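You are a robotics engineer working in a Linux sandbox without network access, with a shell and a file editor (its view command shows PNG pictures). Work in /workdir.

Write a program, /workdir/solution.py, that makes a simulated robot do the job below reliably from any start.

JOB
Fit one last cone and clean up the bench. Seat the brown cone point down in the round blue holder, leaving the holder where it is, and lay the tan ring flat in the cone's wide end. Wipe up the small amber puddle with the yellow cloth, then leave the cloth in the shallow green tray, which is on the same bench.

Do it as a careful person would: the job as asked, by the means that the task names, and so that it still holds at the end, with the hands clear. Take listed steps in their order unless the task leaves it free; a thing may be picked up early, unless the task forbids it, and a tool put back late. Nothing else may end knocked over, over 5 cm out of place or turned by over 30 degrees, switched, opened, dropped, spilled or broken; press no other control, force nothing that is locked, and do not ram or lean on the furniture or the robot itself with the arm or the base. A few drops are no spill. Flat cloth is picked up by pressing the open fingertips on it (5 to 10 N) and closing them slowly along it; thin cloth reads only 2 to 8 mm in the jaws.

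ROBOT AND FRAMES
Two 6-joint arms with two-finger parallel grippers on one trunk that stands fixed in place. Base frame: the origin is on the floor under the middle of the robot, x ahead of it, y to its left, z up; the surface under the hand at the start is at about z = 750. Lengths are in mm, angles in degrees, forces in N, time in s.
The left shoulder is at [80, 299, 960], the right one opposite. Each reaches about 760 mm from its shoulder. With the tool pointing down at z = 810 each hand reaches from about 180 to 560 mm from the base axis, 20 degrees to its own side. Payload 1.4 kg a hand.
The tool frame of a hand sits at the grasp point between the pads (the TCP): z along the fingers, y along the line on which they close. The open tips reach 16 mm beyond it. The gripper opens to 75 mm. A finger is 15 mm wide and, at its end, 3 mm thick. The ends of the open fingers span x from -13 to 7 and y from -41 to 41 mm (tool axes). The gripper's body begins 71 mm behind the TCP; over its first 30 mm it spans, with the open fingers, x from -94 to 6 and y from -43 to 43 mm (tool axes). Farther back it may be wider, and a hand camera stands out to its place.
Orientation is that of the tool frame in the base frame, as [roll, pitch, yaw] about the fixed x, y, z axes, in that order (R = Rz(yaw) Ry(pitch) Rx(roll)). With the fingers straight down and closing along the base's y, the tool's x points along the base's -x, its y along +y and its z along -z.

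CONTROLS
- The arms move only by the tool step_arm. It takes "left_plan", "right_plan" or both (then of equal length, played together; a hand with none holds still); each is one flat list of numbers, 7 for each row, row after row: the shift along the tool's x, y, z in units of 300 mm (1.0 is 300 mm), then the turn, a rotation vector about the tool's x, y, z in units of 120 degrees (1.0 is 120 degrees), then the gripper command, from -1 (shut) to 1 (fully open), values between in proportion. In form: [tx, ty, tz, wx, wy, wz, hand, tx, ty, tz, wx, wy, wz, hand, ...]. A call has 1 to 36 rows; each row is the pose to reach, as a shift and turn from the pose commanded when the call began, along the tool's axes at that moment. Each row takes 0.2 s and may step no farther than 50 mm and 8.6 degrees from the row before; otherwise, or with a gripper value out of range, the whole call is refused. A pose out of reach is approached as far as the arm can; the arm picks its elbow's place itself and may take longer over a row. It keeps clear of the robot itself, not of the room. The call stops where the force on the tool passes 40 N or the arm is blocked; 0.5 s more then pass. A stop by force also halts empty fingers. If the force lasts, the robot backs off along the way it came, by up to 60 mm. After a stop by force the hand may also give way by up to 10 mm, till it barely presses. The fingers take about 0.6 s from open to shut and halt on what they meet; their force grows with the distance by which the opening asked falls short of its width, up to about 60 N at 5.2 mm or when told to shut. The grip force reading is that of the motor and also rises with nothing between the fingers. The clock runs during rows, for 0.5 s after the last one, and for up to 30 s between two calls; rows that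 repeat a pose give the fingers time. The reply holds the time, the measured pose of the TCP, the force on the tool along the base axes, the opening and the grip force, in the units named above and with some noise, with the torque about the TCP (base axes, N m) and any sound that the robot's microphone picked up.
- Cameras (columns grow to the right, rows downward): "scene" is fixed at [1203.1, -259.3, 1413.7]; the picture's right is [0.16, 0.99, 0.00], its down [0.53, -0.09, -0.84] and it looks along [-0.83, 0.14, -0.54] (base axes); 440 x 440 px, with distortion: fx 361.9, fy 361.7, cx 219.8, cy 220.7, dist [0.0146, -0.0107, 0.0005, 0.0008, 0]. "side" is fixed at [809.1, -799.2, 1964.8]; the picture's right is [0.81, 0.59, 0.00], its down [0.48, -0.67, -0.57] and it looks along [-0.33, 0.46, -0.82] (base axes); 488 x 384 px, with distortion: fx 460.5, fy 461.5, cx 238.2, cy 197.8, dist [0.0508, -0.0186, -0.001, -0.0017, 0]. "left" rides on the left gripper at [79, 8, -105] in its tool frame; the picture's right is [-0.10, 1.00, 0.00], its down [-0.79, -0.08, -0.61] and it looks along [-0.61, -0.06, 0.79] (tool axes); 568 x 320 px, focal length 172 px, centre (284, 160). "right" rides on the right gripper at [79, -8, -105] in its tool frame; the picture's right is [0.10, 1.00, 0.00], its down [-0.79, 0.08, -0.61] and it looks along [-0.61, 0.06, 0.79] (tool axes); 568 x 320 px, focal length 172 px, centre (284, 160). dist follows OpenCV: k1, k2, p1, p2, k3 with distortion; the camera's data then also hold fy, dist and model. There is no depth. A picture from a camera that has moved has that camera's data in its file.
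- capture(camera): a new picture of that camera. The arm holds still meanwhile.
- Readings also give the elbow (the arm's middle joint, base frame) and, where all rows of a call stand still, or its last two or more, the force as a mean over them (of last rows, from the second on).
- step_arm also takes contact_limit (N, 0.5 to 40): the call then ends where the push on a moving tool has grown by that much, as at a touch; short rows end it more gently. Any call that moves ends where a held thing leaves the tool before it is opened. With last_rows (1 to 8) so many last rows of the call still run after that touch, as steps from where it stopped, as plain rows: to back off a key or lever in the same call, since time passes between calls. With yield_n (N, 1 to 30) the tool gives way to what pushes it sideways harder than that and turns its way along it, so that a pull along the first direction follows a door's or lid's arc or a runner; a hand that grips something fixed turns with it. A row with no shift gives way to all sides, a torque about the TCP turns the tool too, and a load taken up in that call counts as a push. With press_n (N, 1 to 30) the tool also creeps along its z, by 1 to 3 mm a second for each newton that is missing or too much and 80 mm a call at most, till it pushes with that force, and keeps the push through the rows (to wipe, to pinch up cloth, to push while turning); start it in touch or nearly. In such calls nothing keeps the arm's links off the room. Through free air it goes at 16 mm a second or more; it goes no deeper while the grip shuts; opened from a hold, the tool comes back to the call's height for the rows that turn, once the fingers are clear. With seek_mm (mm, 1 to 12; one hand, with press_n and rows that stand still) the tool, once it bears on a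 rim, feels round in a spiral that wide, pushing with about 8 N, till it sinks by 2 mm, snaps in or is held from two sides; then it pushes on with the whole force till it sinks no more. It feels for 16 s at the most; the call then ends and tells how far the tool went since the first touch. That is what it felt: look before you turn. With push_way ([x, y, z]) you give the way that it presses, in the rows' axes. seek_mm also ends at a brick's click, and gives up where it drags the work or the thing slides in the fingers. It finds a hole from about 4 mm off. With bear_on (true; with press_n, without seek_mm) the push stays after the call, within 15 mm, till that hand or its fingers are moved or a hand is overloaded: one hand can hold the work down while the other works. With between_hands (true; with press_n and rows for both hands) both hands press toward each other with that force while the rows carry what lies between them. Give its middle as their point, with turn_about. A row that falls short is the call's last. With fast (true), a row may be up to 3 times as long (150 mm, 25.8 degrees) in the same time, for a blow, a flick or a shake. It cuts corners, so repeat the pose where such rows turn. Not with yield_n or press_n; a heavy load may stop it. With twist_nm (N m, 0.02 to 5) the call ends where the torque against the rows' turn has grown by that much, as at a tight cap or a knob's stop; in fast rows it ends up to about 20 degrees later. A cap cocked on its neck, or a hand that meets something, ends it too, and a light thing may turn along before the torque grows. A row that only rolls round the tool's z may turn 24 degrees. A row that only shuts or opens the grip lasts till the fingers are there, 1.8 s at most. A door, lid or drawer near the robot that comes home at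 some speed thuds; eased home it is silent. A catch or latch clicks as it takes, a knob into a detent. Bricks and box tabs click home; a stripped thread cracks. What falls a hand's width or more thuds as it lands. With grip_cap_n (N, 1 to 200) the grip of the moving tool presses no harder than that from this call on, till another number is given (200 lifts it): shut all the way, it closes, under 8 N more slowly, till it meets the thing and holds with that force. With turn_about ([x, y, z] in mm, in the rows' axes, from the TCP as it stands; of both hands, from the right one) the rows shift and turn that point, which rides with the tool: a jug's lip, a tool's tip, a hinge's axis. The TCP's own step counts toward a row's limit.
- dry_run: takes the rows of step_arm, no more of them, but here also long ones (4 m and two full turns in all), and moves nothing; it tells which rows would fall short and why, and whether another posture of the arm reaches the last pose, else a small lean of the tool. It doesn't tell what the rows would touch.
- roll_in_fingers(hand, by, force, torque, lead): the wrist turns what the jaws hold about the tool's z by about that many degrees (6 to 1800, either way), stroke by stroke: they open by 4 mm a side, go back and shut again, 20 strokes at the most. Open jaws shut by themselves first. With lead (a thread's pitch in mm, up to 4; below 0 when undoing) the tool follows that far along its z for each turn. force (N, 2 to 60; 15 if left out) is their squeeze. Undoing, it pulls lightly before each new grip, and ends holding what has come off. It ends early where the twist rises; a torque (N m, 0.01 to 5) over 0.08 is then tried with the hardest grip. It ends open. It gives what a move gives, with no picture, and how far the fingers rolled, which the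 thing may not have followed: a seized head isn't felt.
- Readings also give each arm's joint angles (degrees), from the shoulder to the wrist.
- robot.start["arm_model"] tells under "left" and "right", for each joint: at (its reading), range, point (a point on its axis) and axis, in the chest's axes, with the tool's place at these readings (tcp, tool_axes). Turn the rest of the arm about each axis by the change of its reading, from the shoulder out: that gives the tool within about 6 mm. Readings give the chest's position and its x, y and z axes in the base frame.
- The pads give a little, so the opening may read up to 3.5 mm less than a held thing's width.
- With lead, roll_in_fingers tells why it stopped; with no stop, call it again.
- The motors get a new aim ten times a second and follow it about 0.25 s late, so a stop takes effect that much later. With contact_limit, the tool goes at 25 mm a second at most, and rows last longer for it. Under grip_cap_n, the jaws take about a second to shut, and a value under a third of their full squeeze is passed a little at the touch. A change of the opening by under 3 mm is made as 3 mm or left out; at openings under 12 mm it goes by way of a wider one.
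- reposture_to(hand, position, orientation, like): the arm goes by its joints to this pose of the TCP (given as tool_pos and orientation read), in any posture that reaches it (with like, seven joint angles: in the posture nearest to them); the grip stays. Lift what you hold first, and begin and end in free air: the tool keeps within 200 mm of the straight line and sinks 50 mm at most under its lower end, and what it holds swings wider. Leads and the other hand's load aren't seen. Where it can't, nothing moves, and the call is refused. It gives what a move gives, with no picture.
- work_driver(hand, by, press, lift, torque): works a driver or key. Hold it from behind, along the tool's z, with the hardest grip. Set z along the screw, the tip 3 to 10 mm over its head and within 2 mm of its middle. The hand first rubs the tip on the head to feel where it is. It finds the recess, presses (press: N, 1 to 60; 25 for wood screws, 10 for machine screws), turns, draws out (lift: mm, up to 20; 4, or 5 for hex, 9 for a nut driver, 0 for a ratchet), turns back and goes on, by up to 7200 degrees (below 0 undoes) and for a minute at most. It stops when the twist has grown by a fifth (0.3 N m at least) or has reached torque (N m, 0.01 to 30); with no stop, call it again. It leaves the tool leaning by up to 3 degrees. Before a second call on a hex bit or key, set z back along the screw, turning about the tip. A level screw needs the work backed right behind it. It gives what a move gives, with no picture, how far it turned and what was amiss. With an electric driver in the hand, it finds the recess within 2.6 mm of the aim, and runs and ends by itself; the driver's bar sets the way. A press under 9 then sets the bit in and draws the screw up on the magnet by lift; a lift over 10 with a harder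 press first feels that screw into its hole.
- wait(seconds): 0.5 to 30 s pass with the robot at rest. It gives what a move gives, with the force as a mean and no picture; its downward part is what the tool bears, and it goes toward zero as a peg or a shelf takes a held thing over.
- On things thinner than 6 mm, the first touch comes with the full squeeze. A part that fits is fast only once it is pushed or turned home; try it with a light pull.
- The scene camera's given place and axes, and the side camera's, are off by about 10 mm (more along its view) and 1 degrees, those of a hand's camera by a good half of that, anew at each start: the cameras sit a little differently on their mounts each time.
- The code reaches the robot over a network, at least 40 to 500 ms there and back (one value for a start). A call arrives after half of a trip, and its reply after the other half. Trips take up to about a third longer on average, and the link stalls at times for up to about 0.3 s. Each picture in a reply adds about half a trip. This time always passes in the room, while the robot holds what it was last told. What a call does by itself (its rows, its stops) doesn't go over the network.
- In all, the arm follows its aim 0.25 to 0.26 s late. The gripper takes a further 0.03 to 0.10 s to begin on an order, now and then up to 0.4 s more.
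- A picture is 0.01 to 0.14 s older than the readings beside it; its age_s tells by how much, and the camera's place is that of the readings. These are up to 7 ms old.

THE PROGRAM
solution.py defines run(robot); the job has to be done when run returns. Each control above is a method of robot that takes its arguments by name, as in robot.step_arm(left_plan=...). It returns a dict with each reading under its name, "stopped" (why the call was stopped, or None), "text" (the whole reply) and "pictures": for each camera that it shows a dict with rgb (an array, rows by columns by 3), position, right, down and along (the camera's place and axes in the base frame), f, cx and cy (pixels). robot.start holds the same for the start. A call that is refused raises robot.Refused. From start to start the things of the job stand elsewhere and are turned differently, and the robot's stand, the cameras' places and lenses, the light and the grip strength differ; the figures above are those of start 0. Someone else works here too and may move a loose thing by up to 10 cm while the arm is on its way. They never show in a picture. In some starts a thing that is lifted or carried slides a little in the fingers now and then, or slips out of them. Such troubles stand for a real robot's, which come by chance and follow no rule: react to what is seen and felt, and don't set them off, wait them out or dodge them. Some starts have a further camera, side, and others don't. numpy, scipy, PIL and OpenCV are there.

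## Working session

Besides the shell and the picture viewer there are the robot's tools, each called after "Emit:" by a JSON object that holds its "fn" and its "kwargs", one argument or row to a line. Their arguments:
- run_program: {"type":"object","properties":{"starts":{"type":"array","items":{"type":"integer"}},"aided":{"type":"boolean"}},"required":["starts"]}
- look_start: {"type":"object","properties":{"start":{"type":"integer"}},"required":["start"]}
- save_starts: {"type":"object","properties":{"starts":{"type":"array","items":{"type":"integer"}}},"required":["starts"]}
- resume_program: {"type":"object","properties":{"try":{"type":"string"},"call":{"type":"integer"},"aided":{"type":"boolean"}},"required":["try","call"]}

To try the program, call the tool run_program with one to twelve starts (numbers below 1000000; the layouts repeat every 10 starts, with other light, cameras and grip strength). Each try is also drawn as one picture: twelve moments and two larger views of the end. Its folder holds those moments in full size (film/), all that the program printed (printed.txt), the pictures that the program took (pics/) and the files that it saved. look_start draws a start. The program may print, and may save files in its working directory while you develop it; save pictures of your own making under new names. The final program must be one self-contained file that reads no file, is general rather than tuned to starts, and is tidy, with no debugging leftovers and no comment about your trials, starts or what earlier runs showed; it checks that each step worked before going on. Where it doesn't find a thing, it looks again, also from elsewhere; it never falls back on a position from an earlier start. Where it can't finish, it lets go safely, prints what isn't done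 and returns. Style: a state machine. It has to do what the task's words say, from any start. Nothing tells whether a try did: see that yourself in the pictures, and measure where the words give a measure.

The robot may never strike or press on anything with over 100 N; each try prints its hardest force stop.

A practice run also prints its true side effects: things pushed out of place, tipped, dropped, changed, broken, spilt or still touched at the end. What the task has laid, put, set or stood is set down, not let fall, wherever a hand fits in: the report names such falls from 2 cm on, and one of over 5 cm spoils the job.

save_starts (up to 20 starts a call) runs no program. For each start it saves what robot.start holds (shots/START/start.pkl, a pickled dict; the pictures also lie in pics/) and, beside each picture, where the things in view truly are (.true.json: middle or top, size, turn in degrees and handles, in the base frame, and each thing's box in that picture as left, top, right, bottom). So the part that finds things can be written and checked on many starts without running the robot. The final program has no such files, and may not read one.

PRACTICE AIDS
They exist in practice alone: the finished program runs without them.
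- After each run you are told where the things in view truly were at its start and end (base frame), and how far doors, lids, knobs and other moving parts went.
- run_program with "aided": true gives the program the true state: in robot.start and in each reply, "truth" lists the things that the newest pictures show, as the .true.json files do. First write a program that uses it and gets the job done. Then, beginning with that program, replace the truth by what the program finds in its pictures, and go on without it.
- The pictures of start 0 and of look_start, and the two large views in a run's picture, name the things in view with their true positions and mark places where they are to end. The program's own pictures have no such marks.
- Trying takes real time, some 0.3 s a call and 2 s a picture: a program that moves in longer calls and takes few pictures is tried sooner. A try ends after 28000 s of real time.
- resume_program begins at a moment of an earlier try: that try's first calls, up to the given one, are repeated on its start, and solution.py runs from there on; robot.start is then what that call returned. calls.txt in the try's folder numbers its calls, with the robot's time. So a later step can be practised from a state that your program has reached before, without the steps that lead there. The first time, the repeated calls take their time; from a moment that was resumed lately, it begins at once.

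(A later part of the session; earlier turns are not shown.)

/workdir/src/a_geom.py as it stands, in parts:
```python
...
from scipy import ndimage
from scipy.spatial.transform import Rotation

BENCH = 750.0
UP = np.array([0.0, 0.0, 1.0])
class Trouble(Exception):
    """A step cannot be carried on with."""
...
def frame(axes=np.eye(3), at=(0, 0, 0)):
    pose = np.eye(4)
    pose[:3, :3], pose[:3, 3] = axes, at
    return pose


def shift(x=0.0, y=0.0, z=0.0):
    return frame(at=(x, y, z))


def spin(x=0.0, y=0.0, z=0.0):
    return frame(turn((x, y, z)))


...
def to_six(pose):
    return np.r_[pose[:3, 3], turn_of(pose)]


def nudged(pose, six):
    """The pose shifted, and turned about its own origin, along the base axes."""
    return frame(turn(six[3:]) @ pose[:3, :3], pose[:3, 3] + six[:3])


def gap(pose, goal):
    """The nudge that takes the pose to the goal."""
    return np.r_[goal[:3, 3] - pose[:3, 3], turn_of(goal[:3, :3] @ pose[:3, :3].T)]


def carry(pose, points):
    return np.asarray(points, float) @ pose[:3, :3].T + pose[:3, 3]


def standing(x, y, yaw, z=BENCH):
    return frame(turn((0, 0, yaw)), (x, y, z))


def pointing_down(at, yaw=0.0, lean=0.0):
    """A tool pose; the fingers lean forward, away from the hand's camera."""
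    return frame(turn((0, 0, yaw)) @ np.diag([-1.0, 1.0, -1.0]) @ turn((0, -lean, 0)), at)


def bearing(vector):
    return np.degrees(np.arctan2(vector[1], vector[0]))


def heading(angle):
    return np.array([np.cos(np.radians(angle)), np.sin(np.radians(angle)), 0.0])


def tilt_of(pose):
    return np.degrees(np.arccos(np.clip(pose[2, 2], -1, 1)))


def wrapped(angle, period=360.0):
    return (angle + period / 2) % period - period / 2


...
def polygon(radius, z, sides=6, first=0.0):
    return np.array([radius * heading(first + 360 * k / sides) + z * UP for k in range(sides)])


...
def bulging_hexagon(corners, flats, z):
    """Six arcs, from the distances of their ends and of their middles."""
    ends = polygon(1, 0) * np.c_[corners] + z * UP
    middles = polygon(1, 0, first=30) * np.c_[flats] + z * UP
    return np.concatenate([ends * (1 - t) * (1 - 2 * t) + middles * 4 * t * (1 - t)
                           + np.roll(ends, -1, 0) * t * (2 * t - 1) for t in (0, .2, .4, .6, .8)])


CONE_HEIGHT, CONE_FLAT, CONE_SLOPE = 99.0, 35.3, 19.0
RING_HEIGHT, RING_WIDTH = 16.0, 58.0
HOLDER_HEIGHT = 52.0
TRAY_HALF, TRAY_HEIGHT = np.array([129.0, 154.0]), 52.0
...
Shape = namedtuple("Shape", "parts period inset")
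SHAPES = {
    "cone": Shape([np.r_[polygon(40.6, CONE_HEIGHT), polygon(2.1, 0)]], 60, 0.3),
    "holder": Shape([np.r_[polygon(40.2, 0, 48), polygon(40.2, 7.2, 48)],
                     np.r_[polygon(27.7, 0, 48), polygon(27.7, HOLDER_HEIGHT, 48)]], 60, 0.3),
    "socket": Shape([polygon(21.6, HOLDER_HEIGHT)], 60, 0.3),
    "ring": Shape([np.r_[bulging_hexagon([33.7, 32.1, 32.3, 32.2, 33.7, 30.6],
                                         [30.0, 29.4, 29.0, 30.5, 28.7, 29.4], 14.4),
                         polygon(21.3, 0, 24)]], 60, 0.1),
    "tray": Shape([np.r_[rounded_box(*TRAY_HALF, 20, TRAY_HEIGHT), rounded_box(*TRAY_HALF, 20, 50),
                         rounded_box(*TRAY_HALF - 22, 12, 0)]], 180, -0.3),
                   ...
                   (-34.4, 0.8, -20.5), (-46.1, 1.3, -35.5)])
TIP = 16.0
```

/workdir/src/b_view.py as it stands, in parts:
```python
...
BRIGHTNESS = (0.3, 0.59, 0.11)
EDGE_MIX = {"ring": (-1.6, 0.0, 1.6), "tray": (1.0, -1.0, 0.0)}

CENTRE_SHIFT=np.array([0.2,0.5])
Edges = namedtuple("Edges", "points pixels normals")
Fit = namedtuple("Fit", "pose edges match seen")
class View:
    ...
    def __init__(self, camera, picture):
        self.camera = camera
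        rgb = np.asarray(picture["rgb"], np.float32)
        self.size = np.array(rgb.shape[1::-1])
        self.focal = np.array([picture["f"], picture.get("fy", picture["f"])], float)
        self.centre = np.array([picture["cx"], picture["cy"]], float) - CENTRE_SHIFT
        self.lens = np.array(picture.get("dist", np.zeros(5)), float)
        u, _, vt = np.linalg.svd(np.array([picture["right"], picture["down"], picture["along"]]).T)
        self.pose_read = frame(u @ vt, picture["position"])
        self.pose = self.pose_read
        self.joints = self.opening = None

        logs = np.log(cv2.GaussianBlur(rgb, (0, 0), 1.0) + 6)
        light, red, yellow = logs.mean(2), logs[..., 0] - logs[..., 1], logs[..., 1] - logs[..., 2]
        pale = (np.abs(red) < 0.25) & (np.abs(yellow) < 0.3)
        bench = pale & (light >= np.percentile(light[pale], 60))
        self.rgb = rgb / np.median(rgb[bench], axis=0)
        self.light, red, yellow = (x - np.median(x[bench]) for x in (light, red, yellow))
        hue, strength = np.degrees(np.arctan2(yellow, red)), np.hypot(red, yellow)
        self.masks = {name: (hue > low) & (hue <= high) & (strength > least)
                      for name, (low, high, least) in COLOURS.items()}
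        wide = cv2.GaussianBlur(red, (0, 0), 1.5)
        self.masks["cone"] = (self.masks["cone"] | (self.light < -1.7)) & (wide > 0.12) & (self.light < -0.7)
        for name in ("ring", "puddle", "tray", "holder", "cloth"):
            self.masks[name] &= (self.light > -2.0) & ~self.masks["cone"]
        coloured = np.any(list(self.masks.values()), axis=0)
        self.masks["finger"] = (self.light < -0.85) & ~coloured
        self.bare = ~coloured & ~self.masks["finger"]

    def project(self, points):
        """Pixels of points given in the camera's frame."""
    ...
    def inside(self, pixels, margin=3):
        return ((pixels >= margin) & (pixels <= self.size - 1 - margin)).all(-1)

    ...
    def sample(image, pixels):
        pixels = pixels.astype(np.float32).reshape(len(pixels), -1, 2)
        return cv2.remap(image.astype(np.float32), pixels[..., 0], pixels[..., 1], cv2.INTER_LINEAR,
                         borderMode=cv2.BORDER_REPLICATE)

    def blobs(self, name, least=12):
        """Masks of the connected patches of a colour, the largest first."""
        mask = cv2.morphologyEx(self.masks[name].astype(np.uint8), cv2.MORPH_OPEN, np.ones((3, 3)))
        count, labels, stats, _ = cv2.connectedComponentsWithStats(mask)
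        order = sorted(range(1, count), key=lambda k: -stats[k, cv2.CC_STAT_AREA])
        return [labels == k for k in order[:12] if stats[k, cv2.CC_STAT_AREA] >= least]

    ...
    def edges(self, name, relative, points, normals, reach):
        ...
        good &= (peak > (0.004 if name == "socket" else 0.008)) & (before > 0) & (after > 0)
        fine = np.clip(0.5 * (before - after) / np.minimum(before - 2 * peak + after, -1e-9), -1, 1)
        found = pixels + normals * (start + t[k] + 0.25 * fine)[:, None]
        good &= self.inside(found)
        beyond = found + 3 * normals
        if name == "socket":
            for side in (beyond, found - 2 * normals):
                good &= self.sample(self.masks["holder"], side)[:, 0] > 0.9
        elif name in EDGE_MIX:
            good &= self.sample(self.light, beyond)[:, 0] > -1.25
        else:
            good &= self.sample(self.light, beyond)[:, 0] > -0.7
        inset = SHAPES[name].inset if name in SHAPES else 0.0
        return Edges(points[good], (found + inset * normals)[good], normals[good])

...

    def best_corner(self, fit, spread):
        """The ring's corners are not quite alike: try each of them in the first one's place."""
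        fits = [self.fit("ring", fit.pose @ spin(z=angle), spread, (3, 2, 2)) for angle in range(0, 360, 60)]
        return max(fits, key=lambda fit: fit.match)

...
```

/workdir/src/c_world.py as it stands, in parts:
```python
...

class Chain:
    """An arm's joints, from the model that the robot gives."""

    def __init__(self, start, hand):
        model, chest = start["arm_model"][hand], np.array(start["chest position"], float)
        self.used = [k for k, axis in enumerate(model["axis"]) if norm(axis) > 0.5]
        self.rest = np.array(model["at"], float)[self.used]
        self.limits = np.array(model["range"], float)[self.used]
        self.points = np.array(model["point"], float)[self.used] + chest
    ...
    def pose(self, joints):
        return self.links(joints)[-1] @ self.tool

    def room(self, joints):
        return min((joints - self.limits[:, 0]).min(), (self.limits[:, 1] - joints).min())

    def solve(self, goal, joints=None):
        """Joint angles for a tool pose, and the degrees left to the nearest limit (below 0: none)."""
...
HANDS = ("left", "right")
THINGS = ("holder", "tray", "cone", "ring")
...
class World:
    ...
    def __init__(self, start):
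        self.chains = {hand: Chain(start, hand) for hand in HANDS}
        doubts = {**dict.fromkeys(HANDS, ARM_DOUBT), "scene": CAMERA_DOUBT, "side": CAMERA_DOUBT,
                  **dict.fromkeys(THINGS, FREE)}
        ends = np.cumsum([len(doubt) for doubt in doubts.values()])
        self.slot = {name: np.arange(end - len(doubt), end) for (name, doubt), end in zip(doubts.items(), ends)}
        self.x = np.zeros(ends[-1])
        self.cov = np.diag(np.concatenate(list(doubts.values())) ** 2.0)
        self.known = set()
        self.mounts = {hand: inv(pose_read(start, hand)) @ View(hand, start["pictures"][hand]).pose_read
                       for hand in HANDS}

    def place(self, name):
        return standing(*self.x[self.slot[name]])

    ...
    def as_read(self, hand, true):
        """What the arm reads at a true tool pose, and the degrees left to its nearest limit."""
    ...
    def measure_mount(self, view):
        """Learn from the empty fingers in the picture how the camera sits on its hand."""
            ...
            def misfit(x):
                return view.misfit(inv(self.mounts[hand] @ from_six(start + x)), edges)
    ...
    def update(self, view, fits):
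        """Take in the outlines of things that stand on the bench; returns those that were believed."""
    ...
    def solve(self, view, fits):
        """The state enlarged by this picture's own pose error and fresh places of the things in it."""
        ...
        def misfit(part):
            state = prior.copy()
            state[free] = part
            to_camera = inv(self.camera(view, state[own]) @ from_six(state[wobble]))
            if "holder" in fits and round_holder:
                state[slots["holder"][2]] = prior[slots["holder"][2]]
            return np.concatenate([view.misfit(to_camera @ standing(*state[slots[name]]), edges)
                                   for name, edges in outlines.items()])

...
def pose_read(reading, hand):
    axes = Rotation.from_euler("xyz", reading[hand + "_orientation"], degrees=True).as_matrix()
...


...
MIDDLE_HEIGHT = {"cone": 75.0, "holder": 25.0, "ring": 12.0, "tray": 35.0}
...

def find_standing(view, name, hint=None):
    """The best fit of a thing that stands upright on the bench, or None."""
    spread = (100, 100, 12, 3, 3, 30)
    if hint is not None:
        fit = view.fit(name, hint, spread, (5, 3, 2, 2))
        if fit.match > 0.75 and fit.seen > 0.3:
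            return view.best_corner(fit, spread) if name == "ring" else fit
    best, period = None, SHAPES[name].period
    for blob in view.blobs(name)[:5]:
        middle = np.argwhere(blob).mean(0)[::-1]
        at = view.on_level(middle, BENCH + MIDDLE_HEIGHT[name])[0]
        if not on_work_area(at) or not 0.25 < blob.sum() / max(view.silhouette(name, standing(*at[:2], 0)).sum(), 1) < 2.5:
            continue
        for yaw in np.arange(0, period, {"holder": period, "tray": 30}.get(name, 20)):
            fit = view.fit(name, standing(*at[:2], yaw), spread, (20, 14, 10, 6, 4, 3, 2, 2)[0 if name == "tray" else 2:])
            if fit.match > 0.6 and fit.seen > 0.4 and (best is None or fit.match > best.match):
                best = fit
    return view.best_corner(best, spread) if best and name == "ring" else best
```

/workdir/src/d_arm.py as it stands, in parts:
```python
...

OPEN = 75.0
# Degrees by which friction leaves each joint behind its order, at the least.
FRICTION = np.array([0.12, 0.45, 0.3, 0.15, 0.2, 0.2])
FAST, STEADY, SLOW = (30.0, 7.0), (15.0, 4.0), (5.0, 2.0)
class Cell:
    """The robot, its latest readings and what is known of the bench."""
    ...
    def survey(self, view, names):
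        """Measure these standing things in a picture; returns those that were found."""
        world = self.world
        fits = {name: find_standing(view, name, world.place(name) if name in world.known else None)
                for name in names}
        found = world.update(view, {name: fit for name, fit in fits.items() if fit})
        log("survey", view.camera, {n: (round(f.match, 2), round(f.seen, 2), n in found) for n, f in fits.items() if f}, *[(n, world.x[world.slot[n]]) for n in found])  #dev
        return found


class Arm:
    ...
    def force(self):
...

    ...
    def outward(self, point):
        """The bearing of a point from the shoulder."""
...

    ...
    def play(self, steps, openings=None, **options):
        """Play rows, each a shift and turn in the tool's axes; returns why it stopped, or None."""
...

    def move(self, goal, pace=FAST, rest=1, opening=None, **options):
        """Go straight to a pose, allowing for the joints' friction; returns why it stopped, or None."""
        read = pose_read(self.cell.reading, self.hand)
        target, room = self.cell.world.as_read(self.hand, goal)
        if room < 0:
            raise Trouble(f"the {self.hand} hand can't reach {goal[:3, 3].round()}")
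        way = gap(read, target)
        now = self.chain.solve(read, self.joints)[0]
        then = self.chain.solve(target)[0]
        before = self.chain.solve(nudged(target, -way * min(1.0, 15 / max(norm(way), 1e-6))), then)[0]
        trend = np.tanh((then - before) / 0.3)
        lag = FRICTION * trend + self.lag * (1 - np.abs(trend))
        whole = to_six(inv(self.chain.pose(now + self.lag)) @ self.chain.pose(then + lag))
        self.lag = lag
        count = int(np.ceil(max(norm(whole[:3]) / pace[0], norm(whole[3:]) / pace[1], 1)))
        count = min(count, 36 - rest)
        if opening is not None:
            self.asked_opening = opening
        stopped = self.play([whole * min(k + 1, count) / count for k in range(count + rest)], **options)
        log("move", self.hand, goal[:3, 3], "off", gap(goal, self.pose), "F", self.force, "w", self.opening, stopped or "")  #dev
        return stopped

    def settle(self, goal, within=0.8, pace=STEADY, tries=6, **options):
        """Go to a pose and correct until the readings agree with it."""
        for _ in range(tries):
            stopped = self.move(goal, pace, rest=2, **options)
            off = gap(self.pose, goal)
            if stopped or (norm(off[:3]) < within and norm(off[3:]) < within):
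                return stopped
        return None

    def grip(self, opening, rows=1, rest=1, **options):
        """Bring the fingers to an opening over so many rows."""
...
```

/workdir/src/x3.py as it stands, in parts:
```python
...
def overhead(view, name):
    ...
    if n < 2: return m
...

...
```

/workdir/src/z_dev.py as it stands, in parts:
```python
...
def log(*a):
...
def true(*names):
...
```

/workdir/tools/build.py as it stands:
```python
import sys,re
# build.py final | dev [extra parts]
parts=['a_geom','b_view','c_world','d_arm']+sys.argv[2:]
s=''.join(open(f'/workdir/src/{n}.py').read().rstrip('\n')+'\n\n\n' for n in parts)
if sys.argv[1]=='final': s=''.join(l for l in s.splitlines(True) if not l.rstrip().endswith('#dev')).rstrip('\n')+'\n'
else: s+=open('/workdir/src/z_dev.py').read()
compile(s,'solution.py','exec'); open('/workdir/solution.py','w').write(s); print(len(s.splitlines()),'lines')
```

View /workdir/runs/009_start0/film.png

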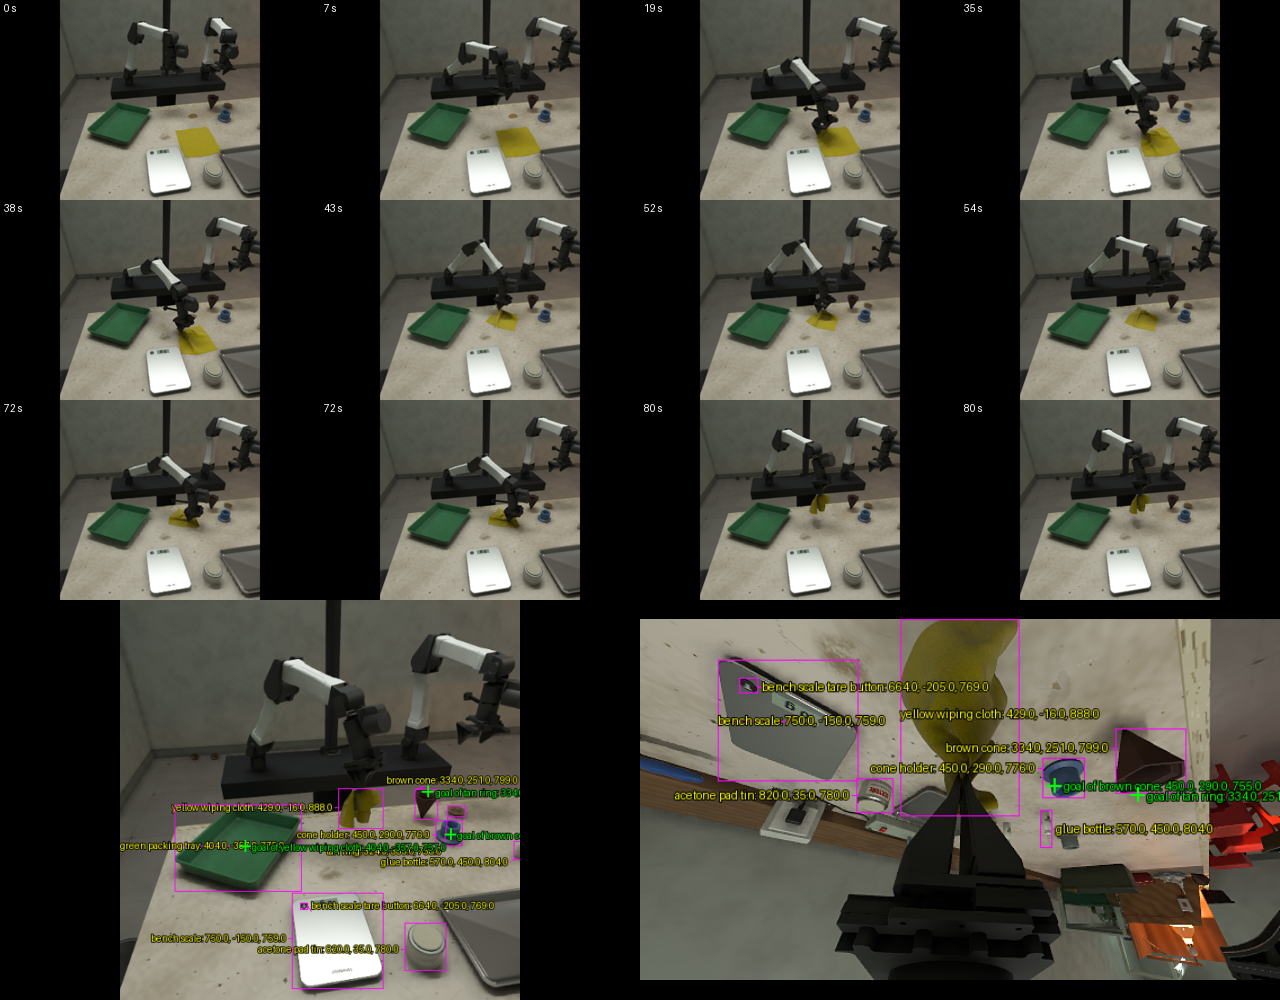

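```bash
cd /workdir && cp -r src src_v0 && python3 - <<'E'
import re
def sub(f,a,b,n=1):
    s=open(f).read(); assert s.count(a)>=1,(f,a); open(f,'w').write(s.replace(a,b) if n==0 else s.replace(a,b,n))
A,B,C,D=['src/%s.py'%n for n in ('a_geom','b_view','c_world','d_arm')]
# geometry
sub(A,"from scipy.spatial.transform","from scipy.spatial import ConvexHull\nfrom scipy.spatial.transform")
sub(A,'''def bearing(vector):''','''def backed(tool, z):
    """The tool drawn back along its fingers to a height, if it is lower than that."""
    return tool @ shift(z=min(0.0, (z - tool[2, 3]) / tool[2, 2]))


def between(first, last, count):
    """Poses evenly spaced on the straight way from one to another, the last included."""
    return [nudged(first, gap(first, last) * k / count) for k in range(1, count + 1)]


def bearing(vector):''')
sub(A,'''    "tray": Shape(''','''    "laid ring": Shape([RING_TOP], 60, 0.1),
    "tray": Shape(''')
sub(A,'''    "ring": Shape([np.r_[bulging_hexagon([33.7, 32.1, 32.3, 32.2, 33.7, 30.6],
                                         [30.0, 29.4, 29.0, 30.5, 28.7, 29.4], 14.4),
                         polygon(21.3, 0, 24)]], 60, 0.1),''','''    "ring": Shape([np.r_[RING_TOP, polygon(21.3, 0, 24)]], 60, 0.1),''')
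sub(A,'''RING_HEIGHT, RING_WIDTH = 16.0, 58.0
''','''RING_RIM, RING_WIDTH = 14.4, 58.0
RING_TOP = bulging_hexagon([33.7, 32.1, 32.3, 32.2, 33.7, 30.6],
                           [30.0, 29.4, 29.0, 30.5, 28.7, 29.4], RING_RIM)
''')
sub(A,'''TIP = 16.0
''','''TIP = 16.0


def hand_points(opening):
    """Points all over a hand, in its tool's axes: fingers, body, camera and wrist."""
    pad = opening / 2
    boxes = [((-13, 8), (pad, pad + 5), (-5, TIP)), ((-34, 8), (pad, pad + 13), (-30, -5)),
             ((-50, 8), (pad, pad + 25), (-55, -30)), ((-94, 8), (0, 50), (-101, -42)),
             ((60, 102), (0, 25), (-125, -90)), ((-140, 10), (0, 45), (-200, -130))]
    half = np.concatenate([np.stack(np.meshgrid(*[np.linspace(low, high, int((high - low) / 14) + 2)
                                                  for low, high in box]), -1).reshape(-1, 3) for box in boxes])
    return np.r_[half, half * (1, -1, 1)]


def clearance(points, name, pose):
    """The least distance of some points from a thing."""
    own = np.c_[carry(inv(pose), points), np.ones(len(points))]
    return min((own @ ConvexHull(part).equations.T).max(1).min() for part in SHAPES[name].parts)
''')
# view
sub(B,'''CENTRE_SHIFT=np.array([0.2,0.5])
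''','''# Pixels by which a picture's true centre lies up and left of the given one.
CENTRE_SHIFT = np.array([0.2, 0.5])
# The bench seen from above, in square cells.
CELL = 2.0
GRID = np.stack(np.meshgrid(np.arange(130, 850, CELL), np.arange(-680, 680, CELL), indexing="ij"), -1)

''')
sub(B,'''"tray": (1.0, -1.0, 0.0)}''','''"tray": (1.0, -1.0, 0.0), "laid ring": (-0.5, -1.0, 0.0)}''')
sub(B,'''        self.bare = ~coloured & ~self.masks["finger"]
''','''        self.masks["laid ring"] = self.masks["ring"]
        self.bare = ~coloured & ~self.masks["finger"]
''')
sub(B,'''    def blobs(self''','''    def overhead(self, mask, z=BENCH):
        """A mask of the picture laid on the bench's grid, as if all of it lay at the level z."""
        near = carry(inv(self.pose), np.c_[GRID.reshape(-1, 2), np.full(GRID.size // 2, z)])
        pixels = self.project(near).reshape(GRID.shape)
        ahead = near[:, 2].reshape(GRID.shape[:2]) > 20
        return (self.sample(mask, pixels) > 0.5) & self.inside(pixels) & ahead

    def blobs(self''')
sub(B,'''        elif name in EDGE_MIX:
''','''        elif name == "laid ring":
            good &= self.sample(self.light, found + normals * 1.5)[:, 0] < -0.9
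        elif name in EDGE_MIX:
''')
sub(B,'''    def best_corner(self, fit, spread):''','''    def best_corner(self, fit, spread, name="ring"):''')
sub(B,'''self.fit("ring", fit.pose @ spin''','''self.fit(name, fit.pose @ spin''')
# world
sub(C,'''class Chain:''','''# Near a straight elbow the readings trail the arm by seconds; such postures are kept away from.
STRAIGHT_ELBOW = 20.0
# Degrees that each joint gives per N m.
GIVE = np.array([0.72, 0.72, 0.72, 5.7, 5.7, 5.7])


class Chain:''')
sub(C,'''        return min((joints - self.limits[:, 0]).min(), (self.limits[:, 1] - joints).min())
''','''        return min(*joints - self.limits[:, 0], *self.limits[:, 1] - joints, joints[2] - STRAIGHT_ELBOW)

    def lead(self, joints, push):
        """By how much the joints' orders must lead for the fingertips to push down with a force."""
        links = self.links(joints)
        tip = carry(links[-1] @ self.tool, (0, 0, TIP))
        return GIVE * [link[:3, :3] @ axis @ np.cross(tip - carry(link, point), -UP * push) / 1000
                       for link, point, axis in zip(links, self.points, self.axes)]
''')
sub(C,"        self.known = set()\n","        self.known, self.levels = set(), dict.fromkeys(THINGS, BENCH)\n")
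sub(C,"return standing(*self.x[self.slot[name]])","return standing(*self.x[self.slot[name]], self.levels[name])")
sub(C,'''            return np.concatenate([view.misfit(to_camera @ standing(*state[slots[name]]), edges)
                                   for name, edges in outlines.items()])''','''            return np.concatenate([view.misfit(to_camera @ standing(*state[slots[name]], self.levels[name]), edges)
                                   for name, edges in outlines.items()])''')
sub(C,'''def find_standing(view, name, hint=None):
    """The best fit of a thing that stands upright on the bench, or None."""''','''def find_standing(view, name, hint=None, level=BENCH):
    """The best fit of a thing that stands upright on a level, or None."""''')
sub(C,"BENCH + MIDDLE_HEIGHT[name]","level + MIDDLE_HEIGHT[name]")
sub(C,"standing(*at[:2], yaw), spread","standing(*at[:2], yaw, level), spread")
sub(D,"world.place(name) if name in world.known else None)","world.place(name) if name in world.known else None,\n                                    world.levels[name])")
s=open(D).read()
i=s.index("    def move(self"); j=s.index("    def settle(self")
s=s[:i]+'''    def joints_for(self, goal):
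        """The joints' readings at a true pose."""
        target, room = self.cell.world.as_read(self.hand, goal)
        if room < 0:
            raise Trouble(f"the {self.hand} hand can't reach {goal[:3, 3].round()}")
        return self.chain.solve(target)[0]

    def order(self):
        """The pose that the arm is being told to hold."""
        return self.chain.pose(self.chain.solve(pose_read(self.cell.reading, self.hand), self.joints)[0] + self.lag)

    def move(self, goal, pace=FAST, rest=1, opening=None, push=0.0, **options):
        """Go straight to a pose, allowing for the joints' friction; returns why it stopped, or None."""
        then = self.joints_for(goal)
        target = self.chain.pose(then)
        way = gap(pose_read(self.cell.reading, self.hand), target)
        before = self.chain.solve(nudged(target, -way * min(1.0, 15 / max(norm(way), 1e-6))), then)[0]
        trend = np.tanh((then - before) / 0.3)
        lag = self.chain.lead(then, push) + FRICTION * trend
        lag += np.clip(self.lag, -FRICTION, FRICTION) * (1 - np.abs(trend))
        whole = to_six(inv(self.order()) @ self.chain.pose(then + lag))
        self.lag = lag
        stretch = abs(np.diff(1 / np.sin(np.radians([self.joints[2], then[2]]) / 2))[0])
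        count = int(np.ceil(max(norm(whole[:3]) / pace[0], norm(whole[3:]) / pace[1], 9 * stretch, 1)))
        count = min(count, MOST_ROWS - rest)
        if opening is not None:
            self.asked_opening = opening
        stopped = self.play([whole * min(k + 1, count) / count for k in range(count + rest)], **options)
        log("move", self.hand, goal[:3, 3], "off", gap(goal, self.pose), "F", self.force, "w", self.opening, "el", self.joints[2], stopped or "")  #dev
        return stopped

    def follow(self, goals, pushes):
        """Pass through poses, one for each row, pushing down with the given forces."""
        start = inv(self.order())
        joints = [self.joints_for(goal) for goal in goals]
        leads = [self.chain.lead(then, push) for then, push in zip(joints, pushes)]
        self.lag = leads[-1]
        return self.play([to_six(start @ self.chain.pose(then + lead)) for then, lead in zip(joints, leads)])

    def rise(self, pace=FAST):
        if self.pose[2, 3] < CLEAR_HEIGHT - 10:
            self.move(backed(self.pose, CLEAR_HEIGHT), pace, rest=0)

    def travel(self, goal, pace=FAST, **options):
        """Go above a pose, at a height that clears all that stands on the bench."""
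        self.rise(pace)
        return self.move(backed(goal, CLEAR_HEIGHT), pace, **options)

'''+s[j:]
s=s.replace("OPEN = 75.0\n","OPEN, MOST_ROWS = 75.0, 36\nCLEAR_HEIGHT = BENCH + 150\n")
open(D,'w').write(s)
E
cat > src/e_job.py <<'E'
# ---------------------------------------------------------------- grasps

CONE_SEAT, RING_SEAT = 4.5, 83.0
WALL_OPENING, PINCH_OPENING, PRESS = 32.0, 60.0, 7.5


def wall_grasp(face, side, lean):
    """The tool astride a wall of the cone, in the cone's frame; side tells which finger is outside."""
    out, slope = heading(face), np.radians(CONE_SLOPE)
    normal = out * np.cos(slope) - UP * np.sin(slope)
    down = -UP * np.cos(slope) - out * np.sin(slope)
    axes = np.c_[np.cross(side * normal, down), side * normal, down]
    at = out * CONE_FLAT + CONE_HEIGHT * UP + down * 6 - normal * 5
    return frame(axes, at) @ spin(y=-lean) @ shift(x=3)


def rim_grasp(yaw, lean):
    """The tool across two flats of the ring, in the ring's frame."""
    return pointing_down(RING_RIM * UP, yaw, lean) @ shift(x=0.5, z=-10)


def fingertips_on(point, yaw, lean, height=0.0):
    return pointing_down((*point[:2], BENCH + 1.5 + height), yaw, lean) @ shift(x=-2, z=-TIP)


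def yaw_of(tool):
    return bearing(tool[:, 1]) - 90


def lean_of(tool):
    return np.degrees(np.arctan2(-tool[2, 0], -tool[2, 2]))


def largest_patch(mask):
    labels, count = ndimage.label(mask)
    return labels == 1 + np.bincount(labels.ravel(), minlength=2)[1:].argmax() if count else mask


def amber_patches(view):
    """Middle and area of each roundish amber patch that has bare bench about it."""
    amber = ndimage.binary_fill_holes(view.overhead(view.masks["puddle"]))
    labels, count = ndimage.label(ndimage.binary_opening(amber, np.ones((5, 5))))
    bare, patches = view.overhead(view.bare), []
    for patch in (labels == k + 1 for k in range(count)):
        area = patch.sum() * CELL ** 2
        if 400 < area < 10000:
            short, long = np.sqrt(np.linalg.eigvalsh(np.cov(GRID[patch].T)))
            about = ndimage.binary_dilation(patch, iterations=8) & ~ndimage.binary_dilation(patch, iterations=4)
            if long < 2.5 * short and bare[about].mean() > 0.5:
                patches.append((GRID[patch].mean(0), area))
    return patches


def find_puddle(views):
    """The middle of the amber patch that most pictures, two at the least, put in the same place."""
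    patches = [(k, *patch) for k, view in enumerate(views) for patch in amber_patches(view)]
    groups = [[other for other in patches if norm(other[1] - middle) < 30] for _, middle, _ in patches]
    best = max(groups, key=lambda group: len({k for k, _, _ in group}), default=[])
    if len({k for k, _, _ in best}) < 2:
        return None
    return np.average([middle for _, middle, _ in best], 0, [area for _, _, area in best])


# ---------------------------------------------------------------- the job

PARKED = {"left": pointing_down((250, 370, 990), -10), "right": pointing_down((260, -330, 990), 10)}
LOOKOUTS = {"left": [pointing_down((x, y, 980), yaw, 10) for x, y, yaw in ((300, 250, 0), (380, 120, 0), (340, 430, 0))],
            "right": [pointing_down((x, y, 980), yaw, 10) for x, y, yaw in ((400, -120, 25), (300, 0, 40), (330, -330, 0))]}


class Job:
    """The states of the job.  Each one does its step, checks it and returns the next state."""

    def __init__(self, robot):
        self.cell = Cell(robot)
        self.world = self.cell.world
        self.left, self.right = self.cell.arms.values()
        self.grasp = self.held = self.puddle = None
        self.done = set()

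    # ---- looking

    def look(self, camera, names=("holder", "cone", "ring")):
        """Take a picture and measure the things in it that stand free; returns it and those found."""
        view = self.cell.view(camera)
        return view, self.cell.survey(view, [name for name in names if self.world.levels[name] is not None])

    def cameras_in_turn(self, arm):
        """The cameras to look with for something: here, the fixed ones, then from other places."""
        yield from [arm.hand, *self.cell.cameras]
        for lookout in LOOKOUTS[arm.hand]:
            arm.travel(lookout)
            yield from [arm.hand, *self.cell.cameras]

    def search(self, arm, name):
        for camera in self.cameras_in_turn(arm):
            if name in self.look(camera, {"holder", name})[1]:
                return
        raise Trouble(f"the {name} wasn't found")

    def lift_off(self, name):
        """Note that a thing no longer stands where it did."""
        self.world.known.discard(name)
        self.world.levels[name] = None

    # ---- planning

    def rating(self, arm, tools, opening, ignoring=()):
        """How much room some tool poses leave the joints and the hand; below 0: too little."""
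        points = np.concatenate([carry(tool, hand_points(opening)) for tool in tools])
        clear = min([clearance(points, name, self.world.place(name))
                     for name in self.world.known if name not in ignoring], default=np.inf)
        if clear < 4:
            return clear - 4
        return min(clear - 4, min(arm.room(tool) for tool in tools) - 5, 20.0)

    def choose(self, arm, name, grasps, opening):
        """The best of some grasps of a thing: roomy, and facing away from the shoulder."""
        place = self.world.place(name)

        def merit(grasp):
            tool = place @ grasp
            askew = abs(wrapped(yaw_of(tool) - arm.outward(tool[:, 3])))
            if askew > 115:
                return -np.inf
            rating = self.rating(arm, between(backed(tool, CLEAR_HEIGHT), tool, 3), opening, [name])
            return rating - 0.08 * askew - 0.2 * abs(lean_of(tool) - 15) if rating > 0 else -np.inf
        best = max(grasps, key=merit)
        if merit(best) == -np.inf:
            raise Trouble(f"there is no room to take the {name}")
        log("grasp", name, "yaw", yaw_of(place @ best), "lean", lean_of(place @ best), "merit", merit(best))  #dev
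        return best

    def tool_for(self, seat, height):
        """The tool pose that holds the held thing over a six-sided seat, in the handiest of its turns."""
        tools = [shift(z=height) @ seat @ spin(z=angle) @ inv(self.held) for angle in range(0, 360, 60)]
        return min(tools, key=lambda tool: abs(wrapped(yaw_of(tool) - self.left.outward(seat[:, 3]))))

    def approach(self, name, grasps, opening, stops):
        """Bring the open left hand round a thing, looking on the way; false if it was moved meanwhile."""
        arm = self.left
        self.grasp = self.choose(arm, name, grasps, opening)
        aim = self.world.place(name) @ self.grasp
        arm.travel(aim @ shift(z=-stops[0]), opening=OPEN)
        for k, back in enumerate(stops):
            if k:
                arm.settle(aim @ shift(z=-back), 1.2 if back == 0 else 2.5, SLOW if back == 0 else STEADY, opening=opening)
            if name not in self.look("left")[1] and back > 0:
                break
            aims = [self.world.place(name) @ spin(z=angle) @ self.grasp for angle in range(0, 360, 60)]
            latest = min(aims, key=lambda tool: norm(gap(aim, tool)))
            if norm(gap(aim, latest)[:3]) > (3 if back == 0 else 25 if k == 0 else 8):
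                break
            self.grasp, aim = inv(self.world.place(name)) @ latest, latest
        else:
            return True
        arm.rise(STEADY)
        return False

    def measure_held(self, name, view, spread):
        fit = view.fit(name, self.left.pose @ self.held, spread)
        log("held", name, fit.match, fit.seen, len(fit.edges.points), "change", to_six(inv(self.held) @ inv(self.left.pose) @ fit.pose), "at", fit.pose[:3, 3], tilt_of(fit.pose), bearing(fit.pose[:, 0])); true(name)  #dev
        return fit

    # ---- states

    def begin(self):
        views = [self.cell.view(camera, fresh=False) for camera in self.cell.robot.start["pictures"]]
        for view in views:
            if view.camera in HANDS:
                self.world.measure_mount(view)
                view.pose = self.world.camera(view)
            self.cell.survey(view, THINGS)
        for view in views:
            view.pose = self.world.camera(view)
        self.puddle = find_puddle(views)
        log("puddle", self.puddle); true("cone", "ring", "cloth", "tray")  #dev
        self.right.travel(PARKED["right"])
        if "holder" not in self.world.known:
            self.search(self.left, "holder")
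        return self.take_cone if "cone" in self.world.known else self.find_cone

    def find_cone(self):
        self.world.levels["cone"] = BENCH
        self.search(self.left, "cone")
        return self.take_cone

    def take_cone(self):
        arm = self.left
        grasps = [wall_grasp(face, side, lean) for face in range(30, 360, 60) for side in (-1, 1) for lean in (15, 5)]
        if not self.approach("cone", grasps, WALL_OPENING, (90, 40, 0)):
            return self.find_cone
        arm.grip(0, rows=6, rest=2, grip_cap_n=20)
        self.held = inv(self.grasp)
        if arm.opening < 5:
            arm.grip(WALL_OPENING)
            arm.rise(STEADY)
            return self.find_cone
        self.lift_off("cone")
        arm.move(shift(z=HOLDER_HEIGHT + 12) @ arm.pose, STEADY)
        return self.seat_cone

    def seat_cone(self):
        arm, hover = self.left, HOLDER_HEIGHT + 10
        for _ in range(6):
            view = self.look("left")[0]
            fit = self.measure_held("cone", view, (8, 8, 8, 6, 6, 6))
            if arm.opening < 5 or fit.match < 0.6:
                raise Trouble("the cone was lost")
            self.held = inv(arm.pose) @ fit.pose
            goal = self.tool_for(self.world.place("holder"), hover)
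            if norm(gap(arm.pose, goal)) < 6:
                break
            arm.move(goal, STEADY, rest=2)
        arm.settle(self.tool_for(self.world.place("holder"), CONE_SEAT + 15), 1.5)
        self.measure_held("cone", self.cell.view("left"), (8, 8, 8, 6, 6, 6))  #dev
        arm.move(self.tool_for(self.world.place("holder"), CONE_SEAT - 2), SLOW)
        arm.grip(WALL_OPENING, rows=3)
        arm.move(arm.pose @ shift(z=-60), STEADY)
        return self.check_cone

    def check_cone(self):
        view = self.look("left")[0]
        seat = self.world.place("holder") @ shift(z=CONE_SEAT)
        fit = view.fit("cone", seat, (8, 8, 8, 6, 6, 20))
        off = to_six(inv(seat) @ fit.pose)
        log("seated", fit.match, fit.seen, off); true("cone")  #dev
        if fit.match < 0.6 or norm(off[:2]) > 5 or off[2] > 4 or tilt_of(fit.pose) > 4:
            raise Trouble("the cone isn't seated")
        self.world.levels["cone"] = BENCH + CONE_SEAT
        self.world.update(view, {"cone": fit})
        self.done.add("cone")
        return self.take_ring if "ring" in self.world.known else self.find_ring

    def find_ring(self):
        self.world.levels["ring"] = BENCH
        self.search(self.left, "ring")
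        return self.take_ring

    def take_ring(self):
        arm = self.left
        grasps = [rim_grasp(yaw, lean) for yaw in range(0, 360, 60) for lean in (15, 25)]
        if not self.approach("ring", grasps, OPEN, (120, 35, 0)):
            return self.find_ring
        place = self.world.place("ring")
        arm.grip(RING_WIDTH - 13, rows=5, rest=2, grip_cap_n=15)
        if abs(arm.opening - RING_WIDTH) > 4:
            arm.grip(OPEN)
            arm.rise(STEADY)
            return self.find_ring
        self.held = inv(arm.pose) @ place
        self.held[1, 3] = 0
        self.lift_off("ring")
        arm.rise(STEADY)
        return self.lay_ring

    def lay_ring(self):
        arm, drop = self.left, 9
        self.measure_held("ring", self.look("left")[0], (8, 8, 8, 6, 6, 6))
        for _ in range(4):
            goal = self.tool_for(self.world.place("cone"), RING_SEAT + drop + 30)
            if norm(gap(arm.pose, goal)) < 8:
                break
            arm.move(goal, STEADY, rest=2)
            self.measure_held("ring", self.look("left")[0], (8, 8, 8, 6, 6, 6))
            if abs(arm.opening - RING_WIDTH) > 4:
                raise Trouble("the ring was lost")
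        arm.settle(self.tool_for(self.world.place("cone"), RING_SEAT + drop + 5), 1.2, SLOW)
        arm.move(self.tool_for(self.world.place("cone"), RING_SEAT + drop), SLOW)
        self.measure_held("ring", self.cell.view("left"), (8, 8, 8, 6, 6, 6))  #dev
        arm.grip(OPEN, rows=5)
        arm.move(shift(z=45) @ arm.pose, STEADY)
        return self.check_ring

    def check_ring(self):
        view = self.look("left")[0]
        seat, spread = self.world.place("cone") @ shift(z=RING_SEAT), (6, 6, 6, 8, 8, 10)
        fit = view.best_corner(view.fit("laid ring", seat, spread, (5, 3, 2, 2)), spread, "laid ring")
        off = to_six(inv(seat) @ fit.pose)
        log("laid", fit.match, fit.seen, len(fit.edges.points), off, tilt_of(fit.pose)); true("cone", "ring")  #dev
        self.done.add("ring")
        self.left.travel(PARKED["left"])
        return self.take_cloth

    def find_cloth(self):
        """The cloth's patch on the bench's grid."""
        self.right.travel(LOOKOUTS["right"][0], opening=OPEN)
        for camera in self.cameras_in_turn(self.right):
            view = self.look(camera, ("holder", "cone", "tray"))[0]
            cloth = largest_patch(view.overhead(view.masks["cloth"], BENCH + 3))
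            log("cloth", camera, cloth.sum() * 4, GRID[cloth].mean(0) if cloth.any() else None); true("cloth")  #dev
            if cloth.sum() * CELL ** 2 > 4000 and camera == "scene":
                return cloth
        raise Trouble("the cloth wasn't found")

    def plan_pinch(self, cloth):
        """An arm and a tool pose for pinching the cloth: in its middle, or else where it is nearest."""
        depth = ndimage.distance_transform_edt(cloth) * CELL
        inner, middle = GRID[depth >= min(40, 0.7 * depth.max())], GRID[cloth].mean(0)

        def nearest(point):
            return inner[norm(inner - point[:2], axis=1).argmin()]
        choices = [(self.right, nearest(middle), lean) for lean in (10, 16, 22)]
        choices += [(arm, nearest(arm.chain.shoulder), lean)
                    for lean in (10, 16, 22, 28, 34, 39) for arm in (self.right, self.left)]
        for arm, point, lean in choices:
            for askew in (0, 20, -20, 40, -40):
                tool = fingertips_on(point, arm.outward(point) + askew, lean)
                if self.rating(arm, between(backed(tool, CLEAR_HEIGHT), tool, 3), PINCH_OPENING) > 10:
                    log("pinch", arm.hand, point, lean, askew, "middle", middle)  #dev
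                    return arm, tool, middle
        raise Trouble("the cloth is out of reach")

    def take_cloth(self):
        arm, tool, middle = self.plan_pinch(self.find_cloth())
        if arm is self.left:
            self.right.travel(PARKED["right"])
        arm.travel(tool, opening=PINCH_OPENING)
        self.look(arm.hand, ("holder", "cone"))
        arm.move(tool @ shift(z=-40), STEADY)
        self.look(arm.hand, ("holder", "cone"))
        arm.settle(shift(z=8) @ tool, 3)
        arm.move(tool, SLOW, rest=2, push=PRESS)
        arm.grip(0, rows=8, rest=2, grip_cap_n=200)
        arm.move(shift(z=20) @ tool, SLOW)
        self.cell.view(arm.hand); self.cell.view("scene"); true("cloth")  #dev
        if arm.opening < 1:
            arm.grip(PINCH_OPENING)
            return self.take_cloth
        trail = norm(tool[:2, 3] - middle)
        if arm is self.right and trail < 45:
            return self.wipe
        way = self.puddle - middle
        point = self.puddle + 0.6 * trail * way / norm(way)
        goal = fingertips_on(point, arm.outward(point), 15, 20)
        arm.move(goal, (12, 3))
        arm.move(shift(z=-12) @ goal, SLOW)
        arm.grip(PINCH_OPENING, rows=2)
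        arm.move(shift(z=40) @ goal, STEADY)
        if arm is self.left:
            arm.travel(PARKED["left"])
        return self.take_cloth

    def wipe(self):
        arm = self.right
        yaw = arm.outward(self.puddle)
        lean = next((lean for lean in (10, 16, 22) if arm.room(fingertips_on(self.puddle + 60 * heading(yaw)[:2], yaw, lean)) > 15), 28)
        across = heading(bearing(self.world.place("holder")[:2, 3] - self.puddle))[:2]
        along = across[::-1] * (1, -1)
        arm.move(fingertips_on(self.puddle, yaw, lean, 15), (12, 3))
        angles = np.linspace(0, 6 * np.pi, 30)
        sizes = np.minimum(1, np.minimum(angles, angles[::-1]) / 2)
        points = [self.puddle + size * (55 * along * np.sin(angle) + 30 * across * np.cos(angle)) for angle, size in zip(angles, sizes)]
        goals = [fingertips_on(point, yaw, lean) for point in points]
        arm.follow([shift(z=7) @ goals[0], goals[0], *goals, goals[-1], shift(z=10) @ goals[-1], shift(z=20) @ goals[-1]],
                   [0, PRESS / 2, *[PRESS] * len(goals), PRESS / 2, 0, 0])
        log("wiped", arm.opening, gap(goals[-1], arm.pose)); self.cell.view("right"); self.cell.view("left"); self.cell.view("scene"); true("cloth")  #dev
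        return self.check_wipe

    def check_wipe(self):
        arm = self.right
        tray = self.world.place("tray")[:2, 3]
        point = self.puddle + (tray - self.puddle) * 0.4
        arm.move(fingertips_on(self.puddle, arm.outward(self.puddle), 25, 190), STEADY)
        arm.move(fingertips_on(point, arm.outward(point), 25, 230), STEADY)
        for camera in ["left", "right", *self.cell.cameras]:
            view = self.look(camera, ("holder", "cone", "tray") if camera != "left" else ("holder", "cone"))[0]
            near = norm(GRID - self.puddle, axis=2) < 70
            log("left over", camera, view.overhead(view.masks["puddle"])[near].sum() * 4, view.overhead(view.bare)[near].mean())  #dev
        true("cloth")  #dev
        self.done.add("puddle")
        return self.stow_cloth

    def stow_cloth(self):
        arm = self.right
        tray = self.world.place("tray")
        way = tray[:2, 1] * np.sign(tray[:2, 1] @ (tray[:2, 3] - arm.chain.shoulder[:2]))
        first, last = tray[:2, 3] + 55 * way, tray[:2, 3] - 55 * way
        yaw = arm.outward(tray[:, 3])
        arm.move(fingertips_on(first, yaw, 25, 230), STEADY)
        self.look("right", ("tray",)); self.look("scene", ("tray",)); true("cloth")  #dev
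        arm.move(fingertips_on(first, yaw, 20, 150), STEADY)
        arm.move(fingertips_on(last, yaw, 10, 20), (10, 3))
        self.cell.view("scene"); true("cloth")  #dev
        arm.grip(PINCH_OPENING, rows=2)
        arm.move(shift(z=60) @ arm.pose, STEADY)
        return self.check_cloth

    def check_cloth(self):
        arm = self.right
        tray = self.world.place("tray")
        yaw = arm.outward(tray[:, 3])
        arm.travel(pointing_down((*tray[:2, 3] - 90 * heading(yaw)[:2], 990), yaw), opening=OPEN)
        view = self.look("right", ("tray",))[0]
        cloth = largest_patch(view.overhead(view.masks["cloth"], BENCH + 10))
        own = np.abs((GRID[cloth] - tray[:2, 3]) @ tray[:2, :2])
        log("in tray", cloth.sum() * 4, own.max(0) if cloth.any() else None); self.cell.view("scene"); true("cloth", "tray")  #dev
        self.done.add("cloth")
        return None


def run(robot):
    job = Job(robot)
    state = job.begin
    for _ in range(40):
        log("STATE", state.__name__)  #dev
        try:
            state = state()
        except Trouble as trouble:
            print(trouble); log("TROUBLE", trouble)
            for camera in ("left", "right", "scene"): job.cell.view(camera)
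            true("cone", "ring", "cloth")
            break
        if state is None:
            break
    print(sorted(job.done))
E
python3 tools/build.py dev e_job
```

```text
1299 lines
```

Emit:
{"fn": "run_program", "kwargs": {
  "starts": [0,8],
  "aided": true
}}

```text
start 0: the program ran to its end; ended at 167 s after 99 calls; force stops 0; side effects: none; picture: runs/013_start0/film.png
truly, at the start (base frame, mm): brown cone middle [334.0, 251.0, 799.0], turned -32.0 degrees; blue cone holder top [450.0, 290.0, 755.0], turned -90.0 degrees; tan ring middle [324.0, 383.0, 758.0], turned 141.0 degrees; yellow wiping cloth middle [608.0, 50.0, 751.0], its own corners [[503.0, 148.0, 751.0], [507.0, -49.0, 751.0], [706.0, -45.0, 751.0], [701.0, 152.0, 752.0]], 100% lying open; green packing tray middle [404.0, -357.0, 775.0], turned 60.0 degrees; cone holder middle [450.0, 290.0, 776.0], turned -90.0 degrees; glue bottle middle [570.0, 450.0, 804.0], turned -80.0 degrees
truly, at the end (base frame, mm): brown cone middle [451.0, 291.0, 804.0], turned -29.0 degrees; blue cone holder top [451.0, 291.0, 755.0], turned -89.0 degrees; tan ring middle [451.0, 291.0, 845.0], turned 91.0 degrees; yellow wiping cloth middle [384.0, -356.0, 767.0], its own corners [[390.0, -382.0, 755.0], [358.0, -378.0, 755.0], [437.0, -360.0, 755.0], [470.0, -369.0, 755.0]], 25% lying open; green packing tray middle [404.0, -357.0, 775.0], turned 60.0 degrees; cone holder middle [451.0, 291.0, 776.0], turned -89.0 degrees; glue bottle middle [570.0, 450.0, 804.0], turned -80.0 degrees; bench scale tare button middle [664.0, -205.0, 769.0], slid to -0.0 (shut 0.0, open 2.0)
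truly, parts that move: bench scale tare button slides from 0 (shut) to 2 (open) mm: -0 at the start, -0 to -0 on the way, -0 at the end
['cloth', 'cone', 'puddle', 'ring']

start 8: the program ran to its end; ended at 164 s after 94 calls; force stops 0; side effects: wiping cloth is still touched; picture: runs/013_start8/film.png
truly, at the start (base frame, mm): brown cone middle [360.0, 190.0, 799.0], turned -90.0 degrees; blue cone holder top [500.0, 290.0, 755.0], turned -90.0 degrees; tan ring middle [413.0, 417.0, 758.0], turned 49.0 degrees; yellow wiping cloth middle [658.0, 50.0, 751.0], its own corners [[553.0, 148.0, 751.0], [557.0, -49.0, 751.0], [756.0, -45.0, 751.0], [751.0, 152.0, 752.0]], 100% lying open; green packing tray middle [433.0, -268.0, 775.0], turned 120.0 degrees; cone holder middle [500.0, 290.0, 776.0], turned -90.0 degrees; glue bottle middle [620.0, 450.0, 804.0], turned -80.0 degrees
truly, at the end (base frame, mm): brown cone middle [500.0, 290.0, 804.0], turned -90.0 degrees; blue cone holder top [500.0, 290.0, 755.0], turned -90.0 degrees; tan ring middle [500.0, 290.0, 845.0], turned -30.0 degrees; yellow wiping cloth middle [433.0, 108.0, 757.0], its own corners [[351.0, 174.0, 763.0], [359.0, 26.0, 751.0], [479.0, 24.0, 751.0], [504.0, 192.0, 751.0]], 57% lying open; green packing tray middle [433.0, -268.0, 775.0], turned 120.0 degrees; cone holder middle [500.0, 290.0, 776.0], turned -90.0 degrees; glue bottle middle [620.0, 450.0, 804.0], turned -80.0 degrees; bench scale tare button middle [714.0, -205.0, 769.0], slid to -0.0 (shut 0.0, open 2.0); bench scale middle [800.0, -150.0, 759.0], turned -90.0 degrees; acetone pad tin middle [870.0, 35.0, 780.0], turned -90.0 degrees
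truly, parts that move: bench scale tare button slides from 0 (shut) to 2 (open) mm: -0 at the start, -0 to -0 on the way, -0 at the end
the right hand can't reach [440.  96. 957.]
['cone', 'ring']
```

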